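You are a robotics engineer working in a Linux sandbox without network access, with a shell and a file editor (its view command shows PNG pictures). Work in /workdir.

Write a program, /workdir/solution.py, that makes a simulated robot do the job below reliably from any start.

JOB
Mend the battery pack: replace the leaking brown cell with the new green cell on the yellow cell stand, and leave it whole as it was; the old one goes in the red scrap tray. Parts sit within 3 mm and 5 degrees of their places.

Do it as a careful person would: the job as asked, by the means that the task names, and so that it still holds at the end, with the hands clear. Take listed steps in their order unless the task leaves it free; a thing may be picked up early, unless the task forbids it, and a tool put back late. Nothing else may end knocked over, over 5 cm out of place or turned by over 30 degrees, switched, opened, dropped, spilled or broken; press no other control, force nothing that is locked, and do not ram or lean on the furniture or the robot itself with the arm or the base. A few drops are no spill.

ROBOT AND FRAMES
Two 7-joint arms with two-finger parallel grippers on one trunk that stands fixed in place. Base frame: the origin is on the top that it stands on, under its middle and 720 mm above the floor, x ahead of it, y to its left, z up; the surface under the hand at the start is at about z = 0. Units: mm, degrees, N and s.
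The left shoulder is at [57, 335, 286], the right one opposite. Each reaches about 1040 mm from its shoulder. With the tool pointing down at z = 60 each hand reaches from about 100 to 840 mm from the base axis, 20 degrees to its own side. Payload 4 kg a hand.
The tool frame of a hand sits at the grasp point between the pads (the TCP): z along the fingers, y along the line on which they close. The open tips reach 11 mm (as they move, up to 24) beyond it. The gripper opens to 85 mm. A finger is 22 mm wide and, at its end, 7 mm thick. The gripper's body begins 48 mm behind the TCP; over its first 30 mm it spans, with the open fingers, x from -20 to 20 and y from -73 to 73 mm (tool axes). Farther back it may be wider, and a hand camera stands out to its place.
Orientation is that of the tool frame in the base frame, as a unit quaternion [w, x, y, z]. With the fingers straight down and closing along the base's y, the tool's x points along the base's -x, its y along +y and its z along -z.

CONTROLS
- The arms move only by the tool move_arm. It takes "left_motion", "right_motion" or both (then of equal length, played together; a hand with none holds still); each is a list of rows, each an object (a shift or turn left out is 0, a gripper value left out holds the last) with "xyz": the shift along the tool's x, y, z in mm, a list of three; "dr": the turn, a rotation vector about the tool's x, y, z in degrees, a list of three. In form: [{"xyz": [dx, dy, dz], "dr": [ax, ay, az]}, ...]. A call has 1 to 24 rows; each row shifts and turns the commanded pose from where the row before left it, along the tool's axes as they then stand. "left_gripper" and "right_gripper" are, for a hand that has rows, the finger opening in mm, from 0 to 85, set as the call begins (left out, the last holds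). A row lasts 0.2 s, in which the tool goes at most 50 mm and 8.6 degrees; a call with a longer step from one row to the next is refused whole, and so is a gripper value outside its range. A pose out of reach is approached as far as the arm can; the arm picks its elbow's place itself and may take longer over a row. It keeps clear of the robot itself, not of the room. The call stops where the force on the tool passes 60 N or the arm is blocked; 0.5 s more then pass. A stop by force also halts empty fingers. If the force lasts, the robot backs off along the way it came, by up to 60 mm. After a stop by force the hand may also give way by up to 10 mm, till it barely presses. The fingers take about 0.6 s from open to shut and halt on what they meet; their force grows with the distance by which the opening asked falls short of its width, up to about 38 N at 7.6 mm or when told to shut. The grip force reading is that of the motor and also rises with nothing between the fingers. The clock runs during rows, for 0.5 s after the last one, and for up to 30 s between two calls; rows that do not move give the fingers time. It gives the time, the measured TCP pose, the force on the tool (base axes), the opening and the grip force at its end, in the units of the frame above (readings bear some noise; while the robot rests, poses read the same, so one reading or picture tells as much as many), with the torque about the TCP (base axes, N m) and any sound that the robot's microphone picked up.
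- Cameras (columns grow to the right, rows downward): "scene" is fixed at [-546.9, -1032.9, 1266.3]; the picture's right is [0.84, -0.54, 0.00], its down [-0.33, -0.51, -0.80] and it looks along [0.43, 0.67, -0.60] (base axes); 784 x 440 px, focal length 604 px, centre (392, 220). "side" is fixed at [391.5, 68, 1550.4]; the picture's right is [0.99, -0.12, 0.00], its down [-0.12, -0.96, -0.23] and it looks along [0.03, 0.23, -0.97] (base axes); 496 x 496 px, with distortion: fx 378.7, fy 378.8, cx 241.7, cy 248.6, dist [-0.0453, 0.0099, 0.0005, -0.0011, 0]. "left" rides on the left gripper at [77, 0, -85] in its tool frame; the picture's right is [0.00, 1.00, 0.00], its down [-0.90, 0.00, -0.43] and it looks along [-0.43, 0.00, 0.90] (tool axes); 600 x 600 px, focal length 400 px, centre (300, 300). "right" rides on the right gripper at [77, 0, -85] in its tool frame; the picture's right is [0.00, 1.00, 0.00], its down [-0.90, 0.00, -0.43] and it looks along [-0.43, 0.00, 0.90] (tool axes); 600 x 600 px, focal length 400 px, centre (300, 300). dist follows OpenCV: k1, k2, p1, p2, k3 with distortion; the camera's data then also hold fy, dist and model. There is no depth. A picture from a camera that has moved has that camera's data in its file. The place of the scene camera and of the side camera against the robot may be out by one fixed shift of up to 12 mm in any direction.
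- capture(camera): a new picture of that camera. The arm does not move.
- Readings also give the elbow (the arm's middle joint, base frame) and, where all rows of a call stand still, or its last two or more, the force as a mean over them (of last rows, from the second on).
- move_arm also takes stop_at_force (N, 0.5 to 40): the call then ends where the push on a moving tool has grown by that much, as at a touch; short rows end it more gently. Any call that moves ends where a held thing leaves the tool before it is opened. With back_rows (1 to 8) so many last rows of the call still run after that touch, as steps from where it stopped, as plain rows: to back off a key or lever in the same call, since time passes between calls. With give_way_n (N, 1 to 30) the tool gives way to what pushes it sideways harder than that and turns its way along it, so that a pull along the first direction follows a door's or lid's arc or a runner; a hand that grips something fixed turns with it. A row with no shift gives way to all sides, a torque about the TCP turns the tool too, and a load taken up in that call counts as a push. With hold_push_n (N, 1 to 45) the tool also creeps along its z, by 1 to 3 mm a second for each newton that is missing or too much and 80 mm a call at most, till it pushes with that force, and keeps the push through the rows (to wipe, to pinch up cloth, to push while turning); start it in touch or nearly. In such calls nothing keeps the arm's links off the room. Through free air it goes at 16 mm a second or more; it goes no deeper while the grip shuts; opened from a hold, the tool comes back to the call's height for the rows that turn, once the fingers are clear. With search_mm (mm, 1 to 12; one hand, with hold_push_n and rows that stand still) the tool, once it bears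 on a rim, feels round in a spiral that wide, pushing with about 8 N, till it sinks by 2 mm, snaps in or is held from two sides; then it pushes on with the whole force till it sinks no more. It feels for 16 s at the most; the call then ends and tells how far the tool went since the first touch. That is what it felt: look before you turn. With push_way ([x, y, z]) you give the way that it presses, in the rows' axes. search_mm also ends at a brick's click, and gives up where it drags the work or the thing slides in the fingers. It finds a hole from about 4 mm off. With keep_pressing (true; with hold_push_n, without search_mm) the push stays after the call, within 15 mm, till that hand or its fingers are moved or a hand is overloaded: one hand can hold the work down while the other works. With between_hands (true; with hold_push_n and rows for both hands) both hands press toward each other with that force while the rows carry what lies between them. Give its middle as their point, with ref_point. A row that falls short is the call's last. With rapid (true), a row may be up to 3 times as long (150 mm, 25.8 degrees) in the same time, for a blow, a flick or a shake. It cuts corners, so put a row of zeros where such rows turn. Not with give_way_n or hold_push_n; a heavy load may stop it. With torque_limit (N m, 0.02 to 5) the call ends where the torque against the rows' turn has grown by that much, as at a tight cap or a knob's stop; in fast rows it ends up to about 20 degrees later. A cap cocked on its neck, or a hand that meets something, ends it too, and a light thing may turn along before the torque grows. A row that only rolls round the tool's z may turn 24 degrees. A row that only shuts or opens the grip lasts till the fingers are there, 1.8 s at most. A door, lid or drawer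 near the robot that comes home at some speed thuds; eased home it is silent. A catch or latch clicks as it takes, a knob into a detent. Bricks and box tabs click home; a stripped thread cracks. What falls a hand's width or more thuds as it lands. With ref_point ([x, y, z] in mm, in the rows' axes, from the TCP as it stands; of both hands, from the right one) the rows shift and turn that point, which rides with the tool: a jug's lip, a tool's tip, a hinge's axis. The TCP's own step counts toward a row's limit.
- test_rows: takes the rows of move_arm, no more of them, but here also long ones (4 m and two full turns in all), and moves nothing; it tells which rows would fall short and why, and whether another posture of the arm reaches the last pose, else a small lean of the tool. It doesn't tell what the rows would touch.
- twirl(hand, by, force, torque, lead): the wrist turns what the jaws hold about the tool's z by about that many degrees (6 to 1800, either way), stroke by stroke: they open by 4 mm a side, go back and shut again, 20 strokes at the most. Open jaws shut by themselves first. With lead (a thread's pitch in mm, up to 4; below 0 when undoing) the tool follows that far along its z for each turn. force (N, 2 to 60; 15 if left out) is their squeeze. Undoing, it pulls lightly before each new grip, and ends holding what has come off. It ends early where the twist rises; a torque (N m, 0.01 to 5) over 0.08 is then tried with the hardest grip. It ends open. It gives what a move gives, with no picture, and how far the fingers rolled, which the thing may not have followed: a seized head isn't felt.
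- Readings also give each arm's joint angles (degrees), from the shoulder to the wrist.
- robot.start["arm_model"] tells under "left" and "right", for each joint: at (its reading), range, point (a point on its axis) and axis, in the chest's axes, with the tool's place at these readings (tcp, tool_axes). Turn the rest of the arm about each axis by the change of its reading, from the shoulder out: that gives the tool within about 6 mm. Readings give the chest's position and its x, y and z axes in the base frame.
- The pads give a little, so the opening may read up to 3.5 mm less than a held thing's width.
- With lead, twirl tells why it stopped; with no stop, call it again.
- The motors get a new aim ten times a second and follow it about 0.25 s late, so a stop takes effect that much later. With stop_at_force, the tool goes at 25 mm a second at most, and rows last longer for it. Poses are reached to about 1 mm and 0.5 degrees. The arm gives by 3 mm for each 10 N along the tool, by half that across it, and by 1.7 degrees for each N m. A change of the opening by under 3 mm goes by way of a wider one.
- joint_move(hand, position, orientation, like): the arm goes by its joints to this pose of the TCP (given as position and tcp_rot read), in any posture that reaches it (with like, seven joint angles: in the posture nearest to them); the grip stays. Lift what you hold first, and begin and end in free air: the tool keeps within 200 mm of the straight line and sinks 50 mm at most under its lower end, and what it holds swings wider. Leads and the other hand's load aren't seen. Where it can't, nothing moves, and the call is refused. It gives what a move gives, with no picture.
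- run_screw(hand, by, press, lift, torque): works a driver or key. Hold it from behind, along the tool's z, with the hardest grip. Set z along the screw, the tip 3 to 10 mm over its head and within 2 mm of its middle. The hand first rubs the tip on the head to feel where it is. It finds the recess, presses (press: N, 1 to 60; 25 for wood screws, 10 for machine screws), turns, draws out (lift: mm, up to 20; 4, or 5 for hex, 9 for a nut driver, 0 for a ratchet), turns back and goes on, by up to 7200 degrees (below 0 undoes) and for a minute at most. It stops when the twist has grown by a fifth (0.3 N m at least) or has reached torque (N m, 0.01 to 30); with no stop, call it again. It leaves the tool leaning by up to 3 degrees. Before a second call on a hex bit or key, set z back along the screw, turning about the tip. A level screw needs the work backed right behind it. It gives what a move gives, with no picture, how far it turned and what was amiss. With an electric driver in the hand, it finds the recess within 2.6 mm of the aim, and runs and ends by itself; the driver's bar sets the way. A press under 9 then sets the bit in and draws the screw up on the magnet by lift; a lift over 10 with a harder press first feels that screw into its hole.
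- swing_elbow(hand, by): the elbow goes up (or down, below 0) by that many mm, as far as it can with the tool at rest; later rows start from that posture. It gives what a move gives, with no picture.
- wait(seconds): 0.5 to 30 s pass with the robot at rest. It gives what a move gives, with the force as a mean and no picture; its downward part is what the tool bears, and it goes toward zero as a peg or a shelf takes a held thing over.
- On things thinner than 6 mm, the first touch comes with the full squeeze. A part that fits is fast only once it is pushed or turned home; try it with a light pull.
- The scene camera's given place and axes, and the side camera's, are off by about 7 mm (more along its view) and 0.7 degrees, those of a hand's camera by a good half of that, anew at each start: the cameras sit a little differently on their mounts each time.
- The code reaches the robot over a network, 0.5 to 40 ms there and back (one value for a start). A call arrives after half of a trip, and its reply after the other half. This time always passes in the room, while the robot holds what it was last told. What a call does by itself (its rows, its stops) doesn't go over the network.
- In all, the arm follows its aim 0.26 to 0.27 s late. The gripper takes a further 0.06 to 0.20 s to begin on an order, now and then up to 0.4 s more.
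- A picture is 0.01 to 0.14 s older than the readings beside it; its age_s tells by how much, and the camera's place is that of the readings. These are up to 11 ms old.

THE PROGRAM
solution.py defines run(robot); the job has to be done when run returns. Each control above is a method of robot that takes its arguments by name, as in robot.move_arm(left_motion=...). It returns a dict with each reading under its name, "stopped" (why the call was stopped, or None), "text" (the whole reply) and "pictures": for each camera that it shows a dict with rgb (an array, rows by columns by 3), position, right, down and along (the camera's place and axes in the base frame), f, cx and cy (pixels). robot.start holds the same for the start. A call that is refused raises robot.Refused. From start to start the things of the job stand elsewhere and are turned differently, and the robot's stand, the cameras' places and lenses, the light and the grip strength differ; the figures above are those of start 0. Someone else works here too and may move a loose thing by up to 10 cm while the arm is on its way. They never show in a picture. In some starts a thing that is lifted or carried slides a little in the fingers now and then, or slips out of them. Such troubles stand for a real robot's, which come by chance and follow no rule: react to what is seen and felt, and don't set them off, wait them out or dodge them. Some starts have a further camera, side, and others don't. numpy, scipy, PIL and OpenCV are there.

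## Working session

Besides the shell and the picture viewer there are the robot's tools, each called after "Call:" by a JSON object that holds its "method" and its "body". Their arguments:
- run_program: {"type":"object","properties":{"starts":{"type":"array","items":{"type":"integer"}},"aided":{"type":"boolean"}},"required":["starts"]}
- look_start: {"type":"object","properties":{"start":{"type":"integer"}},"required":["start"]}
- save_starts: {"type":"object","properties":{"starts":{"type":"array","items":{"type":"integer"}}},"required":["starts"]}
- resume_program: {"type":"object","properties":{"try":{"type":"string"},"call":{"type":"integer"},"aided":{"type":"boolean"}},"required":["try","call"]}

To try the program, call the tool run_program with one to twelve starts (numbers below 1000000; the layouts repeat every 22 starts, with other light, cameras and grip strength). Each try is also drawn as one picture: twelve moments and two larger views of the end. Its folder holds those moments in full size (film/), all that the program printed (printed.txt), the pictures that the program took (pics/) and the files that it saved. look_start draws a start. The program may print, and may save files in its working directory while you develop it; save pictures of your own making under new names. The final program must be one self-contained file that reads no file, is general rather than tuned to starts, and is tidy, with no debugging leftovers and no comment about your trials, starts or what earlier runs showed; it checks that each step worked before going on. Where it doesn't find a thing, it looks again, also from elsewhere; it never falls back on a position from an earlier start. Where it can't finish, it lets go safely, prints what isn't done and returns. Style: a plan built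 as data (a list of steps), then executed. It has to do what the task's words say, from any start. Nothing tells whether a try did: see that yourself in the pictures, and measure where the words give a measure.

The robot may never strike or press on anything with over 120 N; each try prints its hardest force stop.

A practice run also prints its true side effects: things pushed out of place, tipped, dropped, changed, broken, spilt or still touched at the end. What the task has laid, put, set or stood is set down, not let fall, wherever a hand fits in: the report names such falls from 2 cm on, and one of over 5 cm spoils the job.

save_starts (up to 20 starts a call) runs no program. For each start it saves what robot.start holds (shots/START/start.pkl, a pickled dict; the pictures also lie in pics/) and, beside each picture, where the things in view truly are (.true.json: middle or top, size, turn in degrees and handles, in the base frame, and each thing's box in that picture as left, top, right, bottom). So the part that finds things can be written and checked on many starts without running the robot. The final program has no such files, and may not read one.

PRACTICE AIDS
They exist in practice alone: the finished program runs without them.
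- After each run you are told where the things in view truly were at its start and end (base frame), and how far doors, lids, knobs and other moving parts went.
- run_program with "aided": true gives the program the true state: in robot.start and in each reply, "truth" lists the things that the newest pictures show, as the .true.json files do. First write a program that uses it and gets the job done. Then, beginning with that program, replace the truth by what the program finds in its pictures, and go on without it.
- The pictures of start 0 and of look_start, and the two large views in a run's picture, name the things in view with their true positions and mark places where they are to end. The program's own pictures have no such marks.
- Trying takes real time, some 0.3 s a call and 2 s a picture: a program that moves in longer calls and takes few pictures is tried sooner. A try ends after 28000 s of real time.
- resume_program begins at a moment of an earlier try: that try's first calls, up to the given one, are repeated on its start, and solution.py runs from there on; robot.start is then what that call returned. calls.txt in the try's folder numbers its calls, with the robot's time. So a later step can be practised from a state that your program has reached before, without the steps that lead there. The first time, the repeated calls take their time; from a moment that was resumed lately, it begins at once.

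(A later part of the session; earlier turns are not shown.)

Call:
{"method": "run_program", "body": {"starts": [0], "aided": true}}

```text
start 0: the program ran to its end; ended at 62 s after 38 calls; force stops 0; side effects: none; picture: runs/016_start0/film.png
truly, at the start (base frame, mm): battery pack case middle [150.0, 48.0, 39.0], turned -106.0 degrees; green cell middle [248.0, 41.0, 33.0], turned -26.0 degrees; pack cover middle [155.0, 65.0, 61.0], turned -106.0 degrees; red scrap tray top [60.0, -170.0, 3.0], turned -90.0 degrees; leaflet middle [393.0, 160.0, 133.0], turned -93.0 degrees; yellow cell stand middle [180.0, -125.0, 10.0], turned -90.0 degrees
truly, at the end (base frame, mm): battery pack case middle [150.0, 48.0, 39.0], turned -106.0 degrees; green cell middle [248.0, 41.0, 33.0], turned -26.0 degrees; pack cover middle [155.0, 65.0, 61.0], turned -106.0 degrees; red scrap tray top [60.0, -170.0, 3.0], turned -90.0 degrees; yellow cell stand middle [180.0, -125.0, 10.0], turned -90.0 degrees; red scrap tray middle [60.0, -170.0, 12.0], turned -90.0 degrees; leaflet middle [393.0, 160.0, 133.0], turned -93.0 degrees; spares drawer middle [56.0, 120.0, -164.0], slid to 0.0 (shut 0.0, open 280.0)
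truly, parts that move: spares drawer slides from 0 (shut) to 280 (open) mm: 0 at the start, 0 to 0 on the way, 0 at the end
== raise the hands t0
== find the things on the bench t10
  #1 leaflet NOT SEEN
  #1 pack 0.95 n228 [149.7  64.3  61. ] err [-5.3 -0.7  0. ] yaw -106.6/-106.0 tilt 0.0/0
  #1 tray 1.00 n120 [  53.8 -171.3    3. ] err [-6.2 -1.3 -0. ] yaw 89.5/-90.0 tilt 0.0/None
  #1 new cell NOT SEEN
  #1 stand 1.00 n60 [ 174.5 -126.5   10. ] err [-5.5 -1.5 -0. ] yaw 89.8/-90.0 tilt 0.0/0
  #2 leaflet 0.72 n56 [391.7 160.2 133.1] yaw 176.4
  #2 new cell 0.57 n24 [259.4  58.9   9. ] err [ 11.4  17.9 -24. ] yaw 48.4/-26.0 tilt 90.0/0
== calibrate the hand camera t15
  #3 pack 0.80 n309 [149.7  63.   61. ] err [-5.3 -2.   0. ] yaw -106.4/-106.0 tilt 0.0/0
  #4 pack 0.76 n334 [150.1  65.2  61. ] err [-4.9  0.2  0. ] yaw -106.4/-106.0 tilt 0.0/0
  #5 pack 0.72 n149 [156.8  67.   61. ] err [1.8 2.  0. ] yaw 73.7/-106.0 tilt 0.0/0
  #6 pack 0.95 n340 [158.4  66.   61. ] err [3.4 1.  0. ] yaw -106.4/-106.0 tilt 0.0/0
  #7 pack 0.93 n404 [158.7  66.   61. ] err [3.7 1.  0. ] yaw -106.6/-106.0 tilt 0.0/0
  mount [0.21, 3.58, 2.83, -0.11, 0.06, -0.22] [154.4  64.5  61. ] err [-0.6 -0.5  0. ] yaw -106.2/-106.0 tilt 0.0/0
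== pull the cover off t39
  #8 pack 0.97 n311 [154.3  64.7  61. ] err [-0.7 -0.3  0. ] yaw -106.3/-106.0 tilt 0.0/0
pull the cover off: the hands cannot both get at the pack
== pull the cover off t47
  #9 pack 0.97 n311 [154.5  64.5  61. ] err [-0.5 -0.5 -0. ] yaw -106.3/-106.0 tilt 0.0/0
pull the cover off: the hands cannot both get at the pack
== pull the cover off t54
  #10 pack 0.97 n309 [154.2  64.6  61. ] err [-0.8 -0.4 -0. ] yaw -106.3/-106.0 tilt 0.0/0
pull the cover off: the hands cannot both get at the pack
Not done: pull the cover off; set the cover aside; set the contact board aside; find the leaking cell; put the leaking cell in the scrap tray; stand the new cell upright; fit the new cell; fit the contact board; fit the cover; take the hands away
```

```bash
cd /workdir; ls; ls src dev runs; wc -l src/* dev/*.py
```

```text
dev
pics
runs
shots
solution.py
src
start0
dev:
build.sh
dbg.py
dims.py
e1.py
e10.py
e2.py
e3.py
e4.py
e5.py
e6.py
e7.py
e8.py
e9.py
f1.txt
f2.txt
fake.py
geo.py
kin0.py
lib0.py
m.png
m0.png
m1.png
mont.py
montage.py
mounts.pkl
sm.py
t.py
v.py

runs:
003_start0
004_start0
005_start20
006_start19
007_start19
008_start19
009_start19
010_start19
011_start19
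012_start19
013_start19
014_start19
015_start5
016_start0

src:
p0_head.py
p1_geo.py
p2_things.py
p3_vision.py
p4_motion.py
p5_job.py
   30 src/p0_head.py
  198 src/p1_geo.py
   86 src/p2_things.py
  208 src/p3_vision.py
  256 src/p4_motion.py
  465 src/p5_job.py
   58 dev/dbg.py
   44 dev/dims.py
   16 dev/e1.py
   40 dev/e10.py
   21 dev/e2.py
   21 dev/e3.py
   24 dev/e4.py
   28 dev/e5.py
   13 dev/e6.py
   24 dev/e7.py
   12 dev/e8.py
   18 dev/e9.py
   82 dev/fake.py
   24 dev/geo.py
   45 dev/kin0.py
   86 dev/lib0.py
   12 dev/mont.py
   18 dev/montage.py
   12 dev/sm.py
   32 dev/t.py
   35 dev/v.py
 1908 total
```

```bash
cd /workdir; cat src/p0_head.py src/p1_geo.py src/p2_things.py
```

```text
"""Mend the battery pack: swap the leaking brown cell for the new green one.

Lengths are in mm, angles in degrees, forces in N. A pose is a 4 x 4 matrix in the base frame.
"""
import itertools
from dataclasses import dataclass

import cv2
import numpy as np
from scipy.sparse.csgraph import dijkstra
from scipy.spatial.transform import Rotation

inv = np.linalg.inv
norm = np.linalg.norm


class Trouble(Exception):
    """A step did not go as expected."""


class Dropped(Trouble):
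    """A thing has slipped out of the fingers."""

    def __init__(self, thing):
        super().__init__(f'the {thing.name} slipped out of the fingers')
        self.thing = thing


class Unreachable(Trouble):
    """No grasp takes a thing to where it should go."""
# ---------------------------------------------------------------- poses

def shift(x=0.0, y=0.0, z=0.0):
    pose = np.eye(4)
    pose[:3, 3] = x, y, z
    return pose


def turn(x=0.0, y=0.0, z=0.0):
    """The pose that turns by this rotation vector."""
    pose = np.eye(4)
    pose[:3, :3] = Rotation.from_rotvec([x, y, z], degrees=True).as_matrix()
    return pose


def flat(x, y, yaw, z=0.0):
    return shift(x, y, z) @ turn(z=yaw)


def step_of(values):
    return shift(*values[:3]) @ turn(*values[3:])


def turn_of(pose):
    return Rotation.from_matrix(pose[..., :3, :3]).as_rotvec(degrees=True)


def yaw_of(pose):
    return np.degrees(np.arctan2(pose[1, 0], pose[0, 0]))


def place(pose, points):
    """Points of a body (m x 3) at one pose or at many."""
    return np.asarray(points, float) @ np.swapaxes(pose[..., :3, :3], -1, -2) + pose[..., None, :3, 3]


def apart(a, b):
    """Distance and angle between two poses."""
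    return norm(a[:3, 3] - b[:3, 3]), norm(turn_of(inv(a) @ b))


def wrap(angle):
    return (angle + 180.0) % 360.0 - 180.0


FINGERS_DOWN = turn(y=180)


# ---------------------------------------------------------------- the arms

def tip_reach(gap):
    """How far the finger tips reach beyond the TCP at this opening."""
    return np.interp(gap, [0, 20, 42, 60, 85], [24.2, 24.0, 22.0, 19.0, 11.0])


def hand_spheres(gap):
    """Spheres (x, y, z, radius) that cover the hand and the wrist, in the tool frame."""
    tip, half = tip_reach(gap), gap / 2
    spheres = []
    for side, edge in itertools.product((-1, 1), (-1, 1)):
        spheres += [(6 * edge, side * (half + 4), tip - back, 5.5) for back in (5, 16, 27)]
        spheres += [(4 * edge, side * (half + 11), tip - 40, 12), (5 * edge, side * (half + 17), tip - 60, 15)]
    for side in (-1, 1):
        spheres += [(0, side * (half / 2 + 24), -72, 21), (82, side * 9, -96, 20), (58, side * 28, -162, 25)]
    spheres += [(0, 0, -68, 21), (55, 0, -118, 20)] + [(0, 0, -back, 43) for back in range(105, 300, 35)]
    return np.array(spheres, float)


def spin(axis, angles):
    """Rotation matrices about one axis."""
    cross = np.cross(np.eye(3), axis)
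    angles = np.radians(angles)[:, None, None]
    return np.eye(3) + np.sin(angles) * cross + (1 - np.cos(angles)) * (cross @ cross)


class Arm:
    """Kinematics of one arm, from the robot's own model. Works on many postures at once."""

    def __init__(self, start, hand):
        model = start['arm_model'][hand]
        chest = shift(*start['chest position'])
        chest[:3, :3] = np.array(start['chest axes']).T
        self.limits = np.array(model['range'])
        self.points = place(chest, model['point'])
        self.axes = np.array(model['axis']) @ chest[:3, :3].T
        self.axes /= norm(self.axes, axis=1, keepdims=True)
        self.tool = shift(*model['tcp'])
        self.tool[:3, :3] = Rotation.from_matrix(np.array(model['tool_axes']).T).as_matrix()
        self.tool = chest @ self.tool
        tool, points, axes = self.forward(-np.array([model['at']]))
        self.tool, self.points, self.axes = tool[0], points[0], axes[0]
        self.signs = np.sign(self.axes.sum(1))
        self.shoulder = np.r_[self.points[0, :2], self.points[1, 2]]

    def forward(self, q):
        """Tool poses, and a point and the axis of each joint."""
        frame = np.tile(np.eye(4), (len(q), 1, 1))
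        joint = frame.copy()
        points, axes = [], []
        for point, axis, angles in zip(self.points, self.axes, np.transpose(q)):
            points.append(frame[:, :3, :3] @ point + frame[:, :3, 3])
            axes.append(frame[:, :3, :3] @ axis)
            joint[:, :3, :3] = spin(axis, angles)
            joint[:, :3, 3] = point - joint[:, :3, :3] @ point
            frame = frame @ joint
        return frame @ self.tool, np.stack(points, 1), np.stack(axes, 1)

    def follow(self, q, poses, rounds=6):
        """The postures nearest to q that reach the poses, and whether they do."""
        q = np.array(q, float)
        for _ in range(rounds):
            tool, points, axes = self.forward(q)
            miss = np.hstack([(poses - tool)[:, :3, 3] / 300, np.radians(turn_of(poses @ inv(tool)))])
            rates = np.concatenate([np.cross(axes, tool[:, None, :3, 3] - points) / 300, axes], 2)
            square = rates.transpose(0, 2, 1) @ rates + 1e-4 * np.eye(6)
            q += np.degrees(rates @ np.linalg.solve(square, miss[..., None]))[..., 0].clip(-20, 20)
        return q, norm(miss, axis=1) < 0.005

    def postures(self, poses, swing):
        """Elbow-up postures for the poses, the elbow swung aside by so many degrees."""
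        upper, fore, hand = np.diff([*self.points[1::2, 2], self.tool[2, 3]])
        reach = poses[:, :3, 3] - hand * poses[:, :3, 2] - self.shoulder
        span = norm(reach, axis=1, keepdims=True).clip(upper - fore + 1, upper + fore - 1)
        line = reach / norm(reach, axis=1, keepdims=True)
        aside = np.cross([0, 0, 1], line)
        aside /= norm(aside, axis=1, keepdims=True) + 1e-9
        swing = np.radians(np.reshape(swing, (-1, 1)))
        out = np.cos(swing) * np.cross(line, aside) + np.sin(swing) * aside
        along = (upper ** 2 - fore ** 2 + span ** 2) / (2 * span)
        elbow = along * line + np.sqrt(upper ** 2 - along ** 2) * out
        hinge = np.cross(out, line)
        upper_arm = np.stack([np.cross(hinge, elbow / upper), hinge, elbow / upper], 2)
        bend = np.degrees(np.arccos((span[:, 0] ** 2 - upper ** 2 - fore ** 2) / (2 * upper * fore)))
        forearm = upper_arm @ spin(np.array([0, 1, 0]), bend)
        wrist = forearm.transpose(0, 2, 1) @ poses[:, :3, :3] @ self.tool[:3, :3].T
        q = np.c_[self.ball_joint(upper_arm, 2), bend, self.ball_joint(wrist, 0)] * self.signs
        q, reached = self.follow(q, poses, 4)
        return wrap(q), reached

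    @staticmethod
    def ball_joint(turns, least):
        """Angles about z, y and z that make these turns, the one numbered least within 90."""
        first = np.arctan2(turns[:, 1, 2], turns[:, 0, 2])
        last = np.arctan2(turns[:, 2, 1], -turns[:, 2, 0])
        angles = np.degrees(np.c_[first, np.arccos(turns[:, 2, 2].clip(-1, 1)), last])
        other = wrap(angles * [1, -1, 1] + [180, 0, 180])
        return np.where(np.abs(angles[:, [least]]) > 90, other, angles)

    def room(self, q):
        """Degrees left to the nearest joint limit; the elbow counts threefold."""
        left = np.minimum(q - self.limits[:, 0], self.limits[:, 1] - q)
        return (left * [1, 1, 1, 3, 1, 1, 1]).min(-1)

    def spheres(self, q, gap):
        """Centres and radii of spheres over the upper arm (8), the forearm (7) and the hand."""
        tool, points, _ = self.forward(q)
        shoulder, elbow, wrist = points[:, 1:2], points[:, 3:4], points[:, 5:6]
        upper = shoulder + (elbow - shoulder) * np.linspace(0, 1, 8)[:, None]
        fore = elbow + (wrist - elbow) * np.linspace(0, 1, 8)[1:, None]
        hand = hand_spheres(gap)
        radii = np.r_[58, [52] * 6, 58, [48] * 6, 52, hand[:, 3]]
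        return np.concatenate([upper, fore, place(tool, hand[:, :3])], 1), radii


# ---------------------------------------------------------------- obstacles

def box(pose, low, high):
    """Distance function of a box."""
    low, high, back = np.array(low, float), np.array(high, float), inv(pose)

    def distance(points):
        over = np.abs(points @ back[:3, :3].T + back[:3, 3] - (low + high) / 2) - (high - low) / 2
        return norm(over.clip(0), axis=-1) + over.max(-1).clip(None, 0)
    return distance


def rod(a, b, radius):
    """Distance function of a rod with round ends."""
    a, line = np.array(a, float), np.subtract(b, a)

    def distance(points):
        share = ((points - a) @ line / (line @ line)).clip(0, 1)
        return norm(points - a - share[..., None] * line, axis=-1) - radius
    return distance


def balls(centres, radii):
    """Distance function of a set of spheres."""
    def distance(points):
        square = (points ** 2).sum(-1)[..., None] - 2 * points @ centres.T + (centres ** 2).sum(-1)
        return (np.sqrt(square.clip(0)) - radii).min(-1)
    return distance


TRUNK = [rod((0, 0, 0), (0, 0, 55), 54), box(np.eye(4), (-112, -33, 90), (58, 33, 113)),
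         rod((-25, 0, 110), (-150, 0, 700), 25), rod((-150, 0, 720), (-130, 0, 800), 65)]




# ---------------------------------------------------------------- the things

def lattice(low, high, spacing=1e3):
    """Points that fill a box; by default just its corners."""
    lines = [np.linspace(a, b, int(np.ceil((b - a) / spacing)) + 1) for a, b in zip(low, high)]
    return np.array(list(itertools.product(*lines)))


def rounded(low, high, radius):
    """Points on the corners of a box with round edges."""
    ways = lattice((-2, -2, -2), (2, 2, 2), 1)
    ways = ways[np.abs(ways).max(1) == 2]
    middle, half = np.add(low, high) / 2, np.subtract(high, low) / 2
    return middle + np.sign(ways + 1e-6) * (half - radius) + radius * ways / norm(ways, axis=1, keepdims=True)


def drum(radius, *heights, x=0.0):
    """Points on the rims of an upright cylinder."""
    angles = np.radians(np.arange(0, 360, 12))
    return np.array([(x + radius * np.cos(a), radius * np.sin(a), z) for z in heights for a in angles])


@dataclass(eq=False)
class Thing:
    """A thing on the table. Its frame lies in the middle of its underside, x along it."""
    name: str
    colours: tuple              # it is found by the first; the others may be taken for other things
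    patches: list               # convex pieces as (colour, points), later ones over earlier ones
    blocks: list                # boxes (low, high) to keep clear of
    rests: list                 # the ways in which it can lie on the table
    width: float = 0.0          # between the fingers
    pose: np.ndarray = None     # None while it is not known, is held or is part of another thing

    def points(self, spacing):
        return np.vstack([lattice(low, high, spacing) for low, high in self.blocks])


def turned(pose, step, span=360):
    return [turn(z=yaw) @ pose for yaw in np.arange(0, span, step)]


CELL_LENGTH = 65.0
WELLS = [shift(23.0 * number, 0, 4) for number in range(-2, 3)]
BOARD_SEAT = shift(z=69)
COVER_SEAT = shift(z=30)
NOSE_TOP = shift(92, 0, 25)
TRAY_FLOOR = 3.0
LYING = shift(z=9) @ turn(y=90) @ shift(z=-CELL_LENGTH / 2)


def make_things():
    upright = np.eye(4)
    cover = [('purple', rounded((-73, -21, 0), (73, 21, 60), 1.5))]
    case = [('dark', rounded((-73, -29, 0), (73, 29, 6), 2)),
            ('dark', lattice((-73, -20.7, 0), (73, 20.7, 30))),
            ('dark', rounded((66, -18, 0), (108, 18, 25), 4))]
    case += [('red', lattice((x - 1.15, -13, 25.5), (x + 1.15, 13, 25.5))) for x in (84, 90, 96)]
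    case_blocks = [((-73, -29, 0), (73, 29, 6)), ((-73, -21, 0), (73, 21, 36)), ((73, -18, 0), (108, 18, 26))]
    board = [('blue', lattice((-56.7, -12, 0), (56.7, 12, 1.5))), ('blue', drum(6.3, 0, 1.8, x=-63)),
             ('blue', drum(6.3, 0, 1.8, x=63)), (None, lattice((-13, -8, 2), (13, 8, 14)))]
    tray_walls = [((-55, y - 2.5, 0), (55, y + 2.5, 24)) for y in (-37.5, 37.5)]
    tray_walls += [((x - 2.5, -40, 0), (x + 2.5, 40, 24)) for x in (-52.5, 52.5)]
    sheet = np.array([(x, y, z) for x, z in ((0, 0), (0, 299), (171, 89)) for y in (-210, 210)], float)

    def cell(name, colour):
        patches = [(colour, np.vstack([drum(9, 0.8, 64.4), drum(8.2, 0, 65)])), ('white', drum(7.5, 65.4))]
        return Thing(name, (colour,), patches, [((-9, -9, 0), (9, 9, CELL_LENGTH))], [upright] + turned(LYING, 15), 18)

    things = [
        Thing('leaflet', ('paper', 'purple', 'green', 'blue', 'red', 'dark'), [('paper', sheet)],
              [((-8, -218, 0), (175, 218, 307))], turned(turn(y=27.5), 10)),
        Thing('pack', ('purple', 'red'), case + [(colour, place(COVER_SEAT, points)) for colour, points in cover],
              case_blocks + [((-73, -21, 0), (73, 21, 92))], turned(upright, 10)),
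        Thing('case', ('dark', 'green', 'brown', 'red'), case + [(None, lattice((-69, -12, 30), (69, 12, 72)))],
              case_blocks + [((-66, -9, 0), (66, 9, 78))], turned(upright, 10)),
        Thing('cover', ('purple',), cover, [((-73, -21, 0), (73, 21, 62))], turned(upright, 10, 180), 42),
        Thing('board', ('blue',), board, [((-69, -12, 0), (69, 12, 2)), ((-13, -8, 0), (13, 8, 14))],
              turned(upright, 10, 180), 16),
        Thing('tray', ('red', 'brown'), [('red', rounded((-55, -40, 0), (55, 40, 24), 3))],
              tray_walls + [((-55, -40, 0), (55, 40, TRAY_FLOOR))], turned(upright, 10, 180)),
        Thing('stand', ('yellow',), [('yellow', rounded((-28, -28, 0), (28, 28, 4), 2))],
              [((-28, -28, 0), (28, 28, 5)), ((-13, -13, 0), (13, 13, 20))], turned(upright, 10, 90)),
        cell('old cell', 'brown'), cell('new cell', 'green')]
    return {thing.name: thing for thing in things}
```

```bash
cd /workdir; cat src/p3_vision.py
```

```text
# ---------------------------------------------------------------- seeing

HUES = {  # hue, its spread, least saturation
    'purple': (10, 36, 0.18), 'red': (-35, 13, 0.35), 'brown': (-60, 14, 0.4),
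    'yellow': (-86, 12, 0.55), 'green': (-172, 35, 0.35), 'blue': (117, 25, 0.45)}
TABLE_TINT = (0.035, -0.19)


def colour_maps(rgb):
    """For each colour, how surely each pixel has it (0 to 1). The table sets the white balance."""
    red, green, blue = np.log(cv2.GaussianBlur(rgb, (0, 0), 0.8) + 6).transpose(2, 0, 1)
    warm, cold, light = red - green, blue - (red + green) / 2, (red + green + blue) / 3
    pale = (np.abs(warm) < 0.25) & (cold > -0.6) & (light > np.percentile(light, 50))
    table = pale & (np.abs(cold - np.percentile(cold[pale], 20)) < 0.06)
    warm = warm - np.median(warm[table]) + TABLE_TINT[0]
    cold = cold - np.median(cold[table]) + TABLE_TINT[1]
    light = light - np.median(light[table])
    strength, hue = np.hypot(warm, cold), np.degrees(np.arctan2(cold, warm))
    margins = {name: np.minimum(strength - least, np.radians(spread - np.abs(wrap(hue - middle))) * strength * 2)
               for name, (middle, spread, least) in HUES.items()}
    margins['table'] = np.minimum.reduce([0.12 - np.abs(warm - TABLE_TINT[0]), -0.1 - cold, cold + 0.45, light + 0.9]) * 3
    margins['paper'] = np.minimum((0.1 - strength) * 3, light + 0.8)
    margins['dark'] = np.minimum.reduce([cold - 0.13 * light - 0.02, (-0.3 - light) / 2, 0.35 - strength])
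    margins['white'] = np.minimum(0.25 - strength, light + 1.1)
    return {name: (0.5 + margin * 5).clip(0, 1).astype(np.float32) for name, margin in margins.items()}


def mount_of(picture, tool):
    """The pose of a hand camera in the tool frame, as its picture gives it."""
    camera = shift(*picture['position'])
    camera[:3, :3] = Rotation.from_matrix(np.array([picture[axis] for axis in ('right', 'down', 'along')]).T).as_matrix()
    return inv(tool) @ camera


def finger_points(gap):
    """Convex pieces of the gripper as its camera sees it, in the tool frame."""
    tip, half = tip_reach(gap), gap / 2
    pieces = [lattice((-20, -70, -56), (18, 70, -53), 15)]
    for side in (-1, 1):
        pieces.append(lattice((-12, half, tip - 40), (12, half + 9, tip + 1)) * (1, side, 1))
        links = [lattice((-14, half + 1, tip - 55), (14, half + 18, tip - 38)),
                 lattice((-18, half / 2 + 10, -56), (18, half / 2 + 50, -52))]
        pieces.append(np.vstack(links) * (1, side, 1))
    return pieces


class Camera:
    """A hand camera at one pose of the tool."""

    def __init__(self, picture, tool, mount, gap):
        self.tool, self.pose = tool, tool @ mount
        self.size = np.array(picture['rgb'].shape[:2])
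        self.focal, self.centre = picture['f'], np.array([picture['cx'], picture['cy']]) - 0.5
        self.free = ~self.paint([place(tool, piece) for piece in finger_points(gap)])

    def hide(self, thing, pose):
        self.free &= ~self.paint([place(pose, lattice(np.subtract(low, 1), np.add(high, 1))) for low, high in thing.blocks])

    def project(self, points, camera=None):
        seen = place(inv(self.pose if camera is None else camera), points)
        return self.centre + self.focal * seen[..., :2] / seen[..., 2:].clip(5)

    def ground(self, pixel, height):
        """The point at that height which the pixel shows."""
        ray = self.pose[:3, :3] @ np.r_[(pixel - self.centre) / self.focal, 1]
        return self.pose[:3, 3] + ray * (height - self.pose[2, 3]) / min(ray[2], -0.1)

    def paint(self, pieces, shrink=1):
        """The pixels that these convex pieces cover."""
        mask = np.zeros(self.size // shrink, np.uint8)
        for points in pieces:
            points = points[(points - self.pose[:3, 3]) @ self.pose[:3, 2] > 8]
            if len(points) > 2:
                cv2.fillConvexPoly(mask, cv2.convexHull((self.project(points) / shrink).round().astype(np.int32)), 1)
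        return mask > 0

    @staticmethod
    def read(image, pixels):
        """Values of an image at rows of pixels; zero outside it."""
        return cv2.remap(image.astype(np.float32, copy=False), pixels.astype(np.float32), None, cv2.INTER_LINEAR)


class View(Camera):
    """One picture of a hand camera."""

    def __init__(self, picture, tool, mount, gap):
        super().__init__(picture, tool, mount, gap)
        self.rgb = picture['rgb'].astype(np.float32)
        self.maps = colour_maps(self.rgb)

    def outline(self, points):
        """Points along the outline of a convex piece, with the outward way at each in the picture."""
        pixels = self.project(points).astype(np.float32)
        order = cv2.convexHull(pixels, returnPoints=False)[:, 0]
        order = np.r_[order, order[0]]
        sides = np.diff(pixels[order], axis=0)
        lengths = norm(sides, axis=1) + 1e-6
        ends = np.r_[0, np.cumsum(lengths)]
        marks = np.arange(1, ends[-1], max(3, ends[-1] / 240))
        side = np.searchsorted(ends, marks) - 1
        share = ((marks - ends[side]) / lengths[side])[:, None]
        outward = (sides[:, ::-1] * (1, -1) / lengths[:, None])[side]
        return points[order[side]] * (1 - share) + points[order[side + 1]] * share, outward

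    def edges(self, patches, pose, reach):
        """Where the picture shows the outlines of the patches, within so many pixels of where they should be.

        Gives rows of: the point on the thing, the outward way, the pixel found and its weight (0 if none).
        """
        found = [np.zeros((0, 8))]
        pieces = [place(pose, points) for _, points in patches]
        steps = np.arange(-reach - 3, reach + 3.1, 0.5)
        camera = (inv(pose) @ self.pose)[:3, 3]
        for number, (colour, points) in enumerate(patches):
            sight = camera - points.mean(0)
            if colour is None or (np.ptp(points[:, 2]) == 0 and sight[2] < 0.3 * norm(sight)):
                continue
            over = [piece for other, piece in enumerate(pieces)
                    if other != number and (other > number or patches[other][0] == colour)]
            points, outward = self.outline(pieces[number])
            if not len(points):
                continue
            pixels = self.project(points)
            beside = pixels[:, None] + outward[:, None] * np.array([-3, 0, 3])[:, None]
            shown = (self.read(self.free, beside).min(1) > 0.9) & (self.read(self.paint(over), beside)[:, 2] < 0.1)
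            lines = pixels[:, None] + outward[:, None] * steps[:, None]
            aside = outward[:, None, ::-1] * (1, -1)
            inside, shades = (np.mean([self.read(image, lines + aside * k) for k in (-1, 0, 1)], 0)
                              for image in (self.maps[colour], self.rgb))
            drop = (inside[:, :-8] - inside[:, 8:])[:, 2:-2] * (self.read(self.free, lines)[:, 8:-4] > 0.9)
            slope = norm(shades[:, 2:] - shades[:, :-2], axis=2)
            best = (drop * slope[:, 5:-5] ** 0.5 / (1 + (steps[6:-6] / reach) ** 2)).argmax(1)
            rows, window = np.arange(len(best))[:, None], best[:, None] + np.arange(-3, 4)
            peak = slope[rows, window + 5]
            peak = (peak - peak.max(1, keepdims=True) / 2).clip(0) + 1e-6
            offset = (peak * steps[window + 6]).sum(1) / peak.sum(1)
            weight = (drop[rows[:, 0], best] > 0.4) * (peak.max(1) / 6).clip(0.2, 1)
            found.append(np.c_[place(inv(pose), points), outward, pixels + outward * offset[:, None], weight][shown])
        return np.vstack(found)

    def guesses(self, thing, usable, count=4):
        """Rough poses at which the thing, lying on the table, covers a blob of its colour."""
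        colour, shrink = thing.colours[0], 3
        pieces = [points for shade, points in thing.patches if shade == colour]
        middle = np.vstack(pieces).mean(0, keepdims=True)
        usable = usable[::shrink, ::shrink]
        mask = (cv2.medianBlur(self.maps[colour], 3) > 0.5)[::shrink, ::shrink] & usable
        bridge = int(24 * self.focal / self.pose[2, 3] / shrink)
        labels = cv2.connectedComponents(cv2.dilate(mask.astype(np.uint8), np.ones((bridge, bridge))))[1] * mask
        sizes = np.bincount(labels[mask], minlength=1)
        rated = []
        for label in [label for label in np.argsort(-sizes)[:4] if sizes[label] >= 8]:
            hull = cv2.convexHull(np.argwhere(labels == label)[:, ::-1].astype(np.int32))
            blob = (cv2.fillConvexPoly(np.zeros(mask.shape, np.uint8), hull, 1) > 0) & usable
            target = np.argwhere(blob).mean(0)[::-1] * shrink
            for pose in thing.rests:
                spot = place(pose, middle)[0]
                pose = shift(*(self.ground(target, spot[2]) - spot)) @ pose
                for _ in range(3):
                    cover = self.paint([place(pose, points) for points in pieces], shrink) & usable
                    if cover.any():
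                        centre = np.argwhere(cover).mean(0)[::-1] * shrink
                        pose = shift(*(self.ground(target, spot[2]) - self.ground(centre, spot[2]))) @ pose
                rated.append(((cover & blob).sum() / (cover | blob).sum(), pose))
        rated.sort(key=lambda item: -item[0])
        return [pose for overlap, pose in rated[:count] if overlap > 0.45]


@dataclass
class Match:
    pose: np.ndarray
    mount: np.ndarray   # what the camera's pose has to be corrected by
    share: float        # of the outline in view that was found in its place
    count: int          # of the points so found


def fit(views, patches, pose, frame, slack, mount_slack=0.0, reaches=(16, 8, 4, 3)):
    """Moves the patches till their outlines lie on the edges in the pictures.

    slack tells how far they may shift along and turn about the axes of the frame, mount_slack the same of the camera.
    """
    start, cameras = inv(frame) @ pose, [view.pose for view in views]

    def poses(values):
        return frame @ step_of(values[:6] * slack) @ start, step_of(values[6:] * mount_slack)

    def misses(values):
        pose, mount = poses(values)
        return np.concatenate([
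            ((view.project(place(pose, rows[:, :3]), camera @ mount) - rows[:, 5:7]) * rows[:, 3:5]).sum(1)
            for view, camera, rows in zip(views, cameras, edges)])

    values, mount = np.zeros(12), np.eye(4)
    for reach in reaches:
        edges = [view.edges(patches, pose, reach) for view in views]
        weights = np.vstack(edges)[:, 7]
        for _ in range(4):
            miss = misses(values)
            rates = np.transpose([misses(values + 1e-3 * unit) - miss for unit in np.eye(12)]) * 1e3
            trust = weights / (1 + (miss * 5 / reach) ** 2)
            values -= np.linalg.solve(rates.T * trust @ rates + np.eye(12), rates.T * trust @ miss + values)
        pose, mount = poses(values)
        for view, camera in zip(views, cameras):
            view.pose = camera @ mount
    good = (weights > 0) & (np.abs(misses(values)) < 1.5)
    return Match(pose, mount, good.sum() / max(len(good), 1), good.sum())
```

```bash
cd /workdir; cat src/p4_motion.py
```

```text
# ---------------------------------------------------------------- moving

SWINGS = np.array([-50, -30, -15, 0, 15, 30, 50])
TOUCH = 3.5
BLOCKED = 1e4


def nearest(solids, points):
    return np.min([solid(points) for solid in solids], 0)


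def above(pose, height):
    return shift(z=height) @ pose


def descents(poses, height):
    """Paths that come straight down to the poses."""
    return np.stack([above(poses, height), poses], 1)


class Hand:
    """One arm with its gripper and its camera."""

    def __init__(self, robot, side, obstacles):
        self.robot, self.side, self.obstacles = robot, side, obstacles
        self.arm = Arm(robot.start, side)
        self.other = None
        self.load, self.hold = None, None       # the thing in the fingers, and its pose in the tool frame
        self.goal, self.shunned = None, []      # the posture last made for, and those that led to trouble
        self.chance = np.random.default_rng(0)
        self.read(robot.start)
        self.aim = self.pose
        self.picture = robot.start['pictures'][side]
        self.mount = mount_of(self.picture, self.pose)

    def read(self, reply):
        w, x, y, z = reply[self.side + '_tcp_rot']
        self.pose = shift(*reply[self.side + '_position'])
        self.pose[:3, :3] = Rotation.from_quat([x, y, z, w]).as_matrix()
        self.q = np.array(reply[self.side + '_joint angles'])
        self.gap = reply[self.side + '_finger_gap']
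        self.force = np.array(reply.get(self.side + '_mean force', reply[self.side + '_ft_force']))
        self.reply = reply

    def look(self):
        return View(self.robot.capture(camera=self.side)['pictures'][self.side], self.pose, self.mount, self.gap)

    # ---- planning

    def body(self):
        """The arm as an obstacle to the other one."""
        points = self.arm.forward(self.q[None])[1][0]
        centres, radii = self.arm.spheres(self.q[None], self.gap)
        solids = [rod(points[1], points[3], 56), rod(points[3], points[5], 50), balls(centres[0, 14:], radii[14:])]
        return solids + ([box(self.pose @ self.hold, *block) for block in self.load.blocks] if self.load else [])

    def clearance(self, q, gap, loaded, alone=False):
        """For each posture, the room left to the table, to the things on it and to the robot itself."""
        centres, radii = self.arm.spheres(q, gap)
        if loaded and self.load:
            points = place(self.arm.forward(q)[0] @ self.hold, self.load.points(25))
            centres, radii = np.hstack([centres, points]), np.r_[radii, np.ones(points.shape[1])]
        columns = [rod(hand.arm.shoulder * (1, 1, 0), hand.arm.shoulder, 55) for hand in (self, self.other)]
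        things = np.minimum(nearest(self.obstacles(), centres), centres[..., 2] + 1e3 * (radii < 13)) - radii
        body = nearest(TRUNK + columns[1:] + ([] if alone else self.other.body()), centres) - radii
        body[:, 8:] = np.minimum(body[:, 8:], columns[0](centres[:, 8:]) - radii[8:])
        return (centres[..., 2] - radii).min(1), things.min(1), (body - radii.clip(0, 30) / 2).min(1)

    def options(self, paths, costs, gap, alone=False):
        """Rates the tool paths (n x k poses) with each swing of the elbow.

        Gives the score, the number of the path and the first posture of those that work, the best first.
        """
        paths = np.asarray(paths)
        spheres = hand_spheres(gap)
        centres = place(paths, spheres[:, :3])
        clear = np.minimum(nearest(self.obstacles(), centres), centres[..., 2] + 1) > spheres[:, 3]
        leans = np.degrees(np.arccos((-paths[:, 0, 2, 2]).clip(-1, 1)))
        number = np.repeat(np.flatnonzero(clear.all((1, 2)) & (leans < 66)), len(SWINGS))
        swing = np.resize(SWINGS, len(number))
        scores = -(costs + leans ** 2 / 300)[number] - np.abs(swing) / 12
        if not len(number):
            return scores, number, np.zeros((0, 7))
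        first = q = self.arm.postures(paths[number, 0], swing)[0]
        worst = np.full((3, len(q)), np.inf)
        for stage in range(paths.shape[1]):
            q, reached = self.arm.follow(q, paths[number, stage], 4)
            room = self.arm.room(q)
            able = reached & (room > 3)
            if able.any():
                _, things, body = self.clearance(q[able], gap, stage == 0, alone)
                worst[:, able] = np.minimum(worst[:, able], [things, body, room[able]])
            able &= (worst > 0).all(0)
            q, first, number, scores, worst = q[able], first[able], number[able], scores[able], worst[:, able]
            if not len(q):
                break
        scores = scores + worst[0].clip(0, 15) + worst[1].clip(0, 25) + worst[2].clip(0, 20)
        for posture in self.shunned:
            scores -= (25 - norm(first - posture, axis=1) / 2).clip(0)
        order = np.argsort(-scores)
        return scores[order], number[order], first[order]

    def best(self, paths, costs, gap):
        """The score, the number and the first posture of the best path; near ones are preferred."""
        scores, numbers, postures = self.options(paths, costs, gap)
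        if not len(scores):
            return -np.inf, None, None
        scores = scores - norm(postures - self.q, axis=1) / 25
        return scores.max(), numbers[scores.argmax()], postures[scores.argmax()]

    def room(self, q):
        return np.min(self.clearance(q, self.gap, True), 0)

    def waypoints(self, goal, height, spread, count=24):
        """Clear postures scattered about that high over the direct way to the goal."""
        q = self.q + (goal - self.q) * np.linspace(-0.3, 1.3, count)[:, None].clip(0, 1)
        poses = self.arm.forward(q)[0]
        poses[:, :3, 3] += self.chance.normal((0, 0, height), spread, (count, 3))
        q, reached = self.arm.follow(q + self.chance.normal(0, spread / 6, q.shape), poses, 8)
        return q[reached & (self.arm.room(q) > 3) & (self.room(q) > 10)]

    def cheapest_way(self, nodes):
        """The best way from the first posture to the second by way of the others: its cost, its lack of room, its stops.

        20 mm of room are wanted all along; near the ends, what the ends have will do.
        """
        places, end_room = self.arm.forward(nodes)[0][:, :3, 3], self.room(nodes[:2])
        lengths = 1 + np.abs(nodes[:, None] - nodes).max(2) / 20 + norm(places[:, None] - places, axis=2) / 100
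        lacks = np.full(lengths.shape, np.nan)
        for _ in range(40):
            costs, before = dijkstra(lengths + np.nan_to_num(lacks), indices=0, return_predecessors=True)
            path = [1]
            while path[0] != 0:
                path.insert(0, before[path[0]])
            unchecked = [leg for leg in zip(path, path[1:]) if np.isnan(lacks[leg])]
            if not unchecked:
                return costs[1], lacks[path[:-1], path[1:]].max(), nodes[path[1:]]
            for a, b in unchecked:
                q = np.linspace(nodes[a], nodes[b], int(norm(nodes[a] - nodes[b]) / 2.5) + 3)
                away = norm(self.arm.forward(q)[0][:, None, :3, 3] - places[:2], axis=2)
                wanted = np.minimum(20, (end_room - 1 + away / 5).min(1))
                lack = (wanted - self.room(q)).clip(0)
                lacks[a, b] = BLOCKED if (lack > wanted.clip(0) * 0.7 + 1).any() else lack.max()
        return BLOCKED, BLOCKED, None

    def route(self, goal):
        """Postures by way of which the arm gets to the goal, clear of everything and no higher than need be."""
        ways = []
        for height, spread in [(30, 10), (70, 20), (130, 35), (200, 50), (280, 60), (360, 80)] + [(60, 90), (180, 130)] * 4:
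            ways.append(self.cheapest_way(np.vstack([self.q, goal, self.waypoints(goal, height, spread)])))
            if min(lack for _, lack, _ in ways) < 2 + len(ways):
                break
        cost, _, stops = min(ways, key=lambda way: way[0])
        if cost >= BLOCKED:
            raise self.balk('finds no clear way')
        return stops

    # ---- doing

    def balk(self, why):
        self.aim = self.pose
        self.shunned += [self.goal] * (self.goal is not None)
        return Trouble(f'the {self.side} arm {why}')

    def call(self, control, **arguments):
        try:
            self.read(control(**arguments))
        except self.robot.Refused as refusal:
            raise self.balk(f'refuses: {refusal}') from refusal
        if self.reply['stopped']:
            self.aim = self.pose
        if self.load and (self.gap < self.load.width - 5 or 'left the' in (self.reply['stopped'] or '')):
            thing, self.load, self.hold, self.aim = self.load, None, None, self.pose
            raise Dropped(thing)

    def arrived(self, goal):
        distance, angle = apart(self.pose, goal)
        if self.reply['stopped'] or distance > 5 or angle > 3:
            raise self.balk(f'stopped {distance:.0f} mm short')

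    def travel(self, goal):
        """Goes through free air to the posture, in hops short enough to stay on the planned route."""
        start, self.goal = self.q, goal
        for node in self.route(goal):
            hops = int(np.max(np.abs(node - start) / ([40] * 6 + [120]))) + 1
            for q in np.linspace(start, node, hops + 1)[1:]:
                self.aim = pose = self.arm.forward(q[None])[0][0]
                x, y, z, w = Rotation.from_matrix(pose[:3, :3]).as_quat().tolist()
                self.call(self.robot.joint_move, hand=self.side, position=pose[:3, 3].tolist(),
                          orientation=[w, x, y, z], like=q.tolist())
                self.arrived(pose)
            start = node

    def approach(self, paths, costs, gap, what):
        """Travels to the beginning of the best of these paths, and tells which it is."""
        _, number, posture = self.best(paths, costs, gap)
        if number is None:
            raise Trouble(f'the {self.side} hand cannot reach {what}')
        self.travel(posture)
        return number

    def look_at(self, points, poses, costs):
        """Takes a picture from that one of the poses which shows the points best."""
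        camera = Camera(self.picture, np.eye(4), self.mount, self.gap)
        if self.load:
            camera.hide(self.load, self.hold)
        shown = camera.read(camera.free, camera.project(place(inv(poses), points))).mean(1)
        self.approach(poses[:, None], costs + 100 * (1 - shown), self.gap, 'a place to look from')
        return self.look()

    def rows(self, rows, **options):
        self.call(self.robot.move_arm, **{self.side + '_motion': rows}, **options)

    def straight(self, goal, step, **options):
        """Moves the tool along a straight line, so many mm a row. Tells whether it was stopped."""
        distance, angle = apart(self.aim, goal)
        count = int(max(distance / step, angle / 3)) + 1
        way, twist = (inv(self.aim) @ goal)[:3, 3] / count, turn_of(inv(self.aim) @ goal) / count
        rows = [{'xyz': (way @ turn(*twist * row)[:3, :3]).tolist(), 'dr': twist.tolist()} for row in range(count)]
        for first in range(0, count, 24):
            self.rows(rows[first:first + 24], **options)
            if self.reply['stopped']:
                return True
        self.aim = goal
        return False

    def line(self, goal, step=10):
        self.straight(goal, step)
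        self.arrived(goal)

    def feel(self, goal, step=2, force=TOUCH):
        """Moves towards the goal till the tool touches something. Tells whether it did."""
        touched = self.straight(goal, step, stop_at_force=force)
        if not touched:
            self.arrived(goal)
        return touched

    def fingers(self, gap):
        self.rows([{'xyz': [0, 0, 0]}], **{self.side + '_gripper': gap})

    def grasp(self, thing):
        self.fingers(0)
        if abs(self.gap - thing.width) > 3.5:
            raise Trouble(f'the fingers closed to {self.gap:.0f} mm instead of on the {thing.name}')
        self.load, self.hold, thing.pose = thing, inv(self.pose) @ thing.pose, None

    def release(self):
        thing, self.load = self.load, None
        thing.pose, self.hold = self.pose @ self.hold, None
        self.fingers(opening(thing))


def opening(thing):
    return thing.width + 24
```

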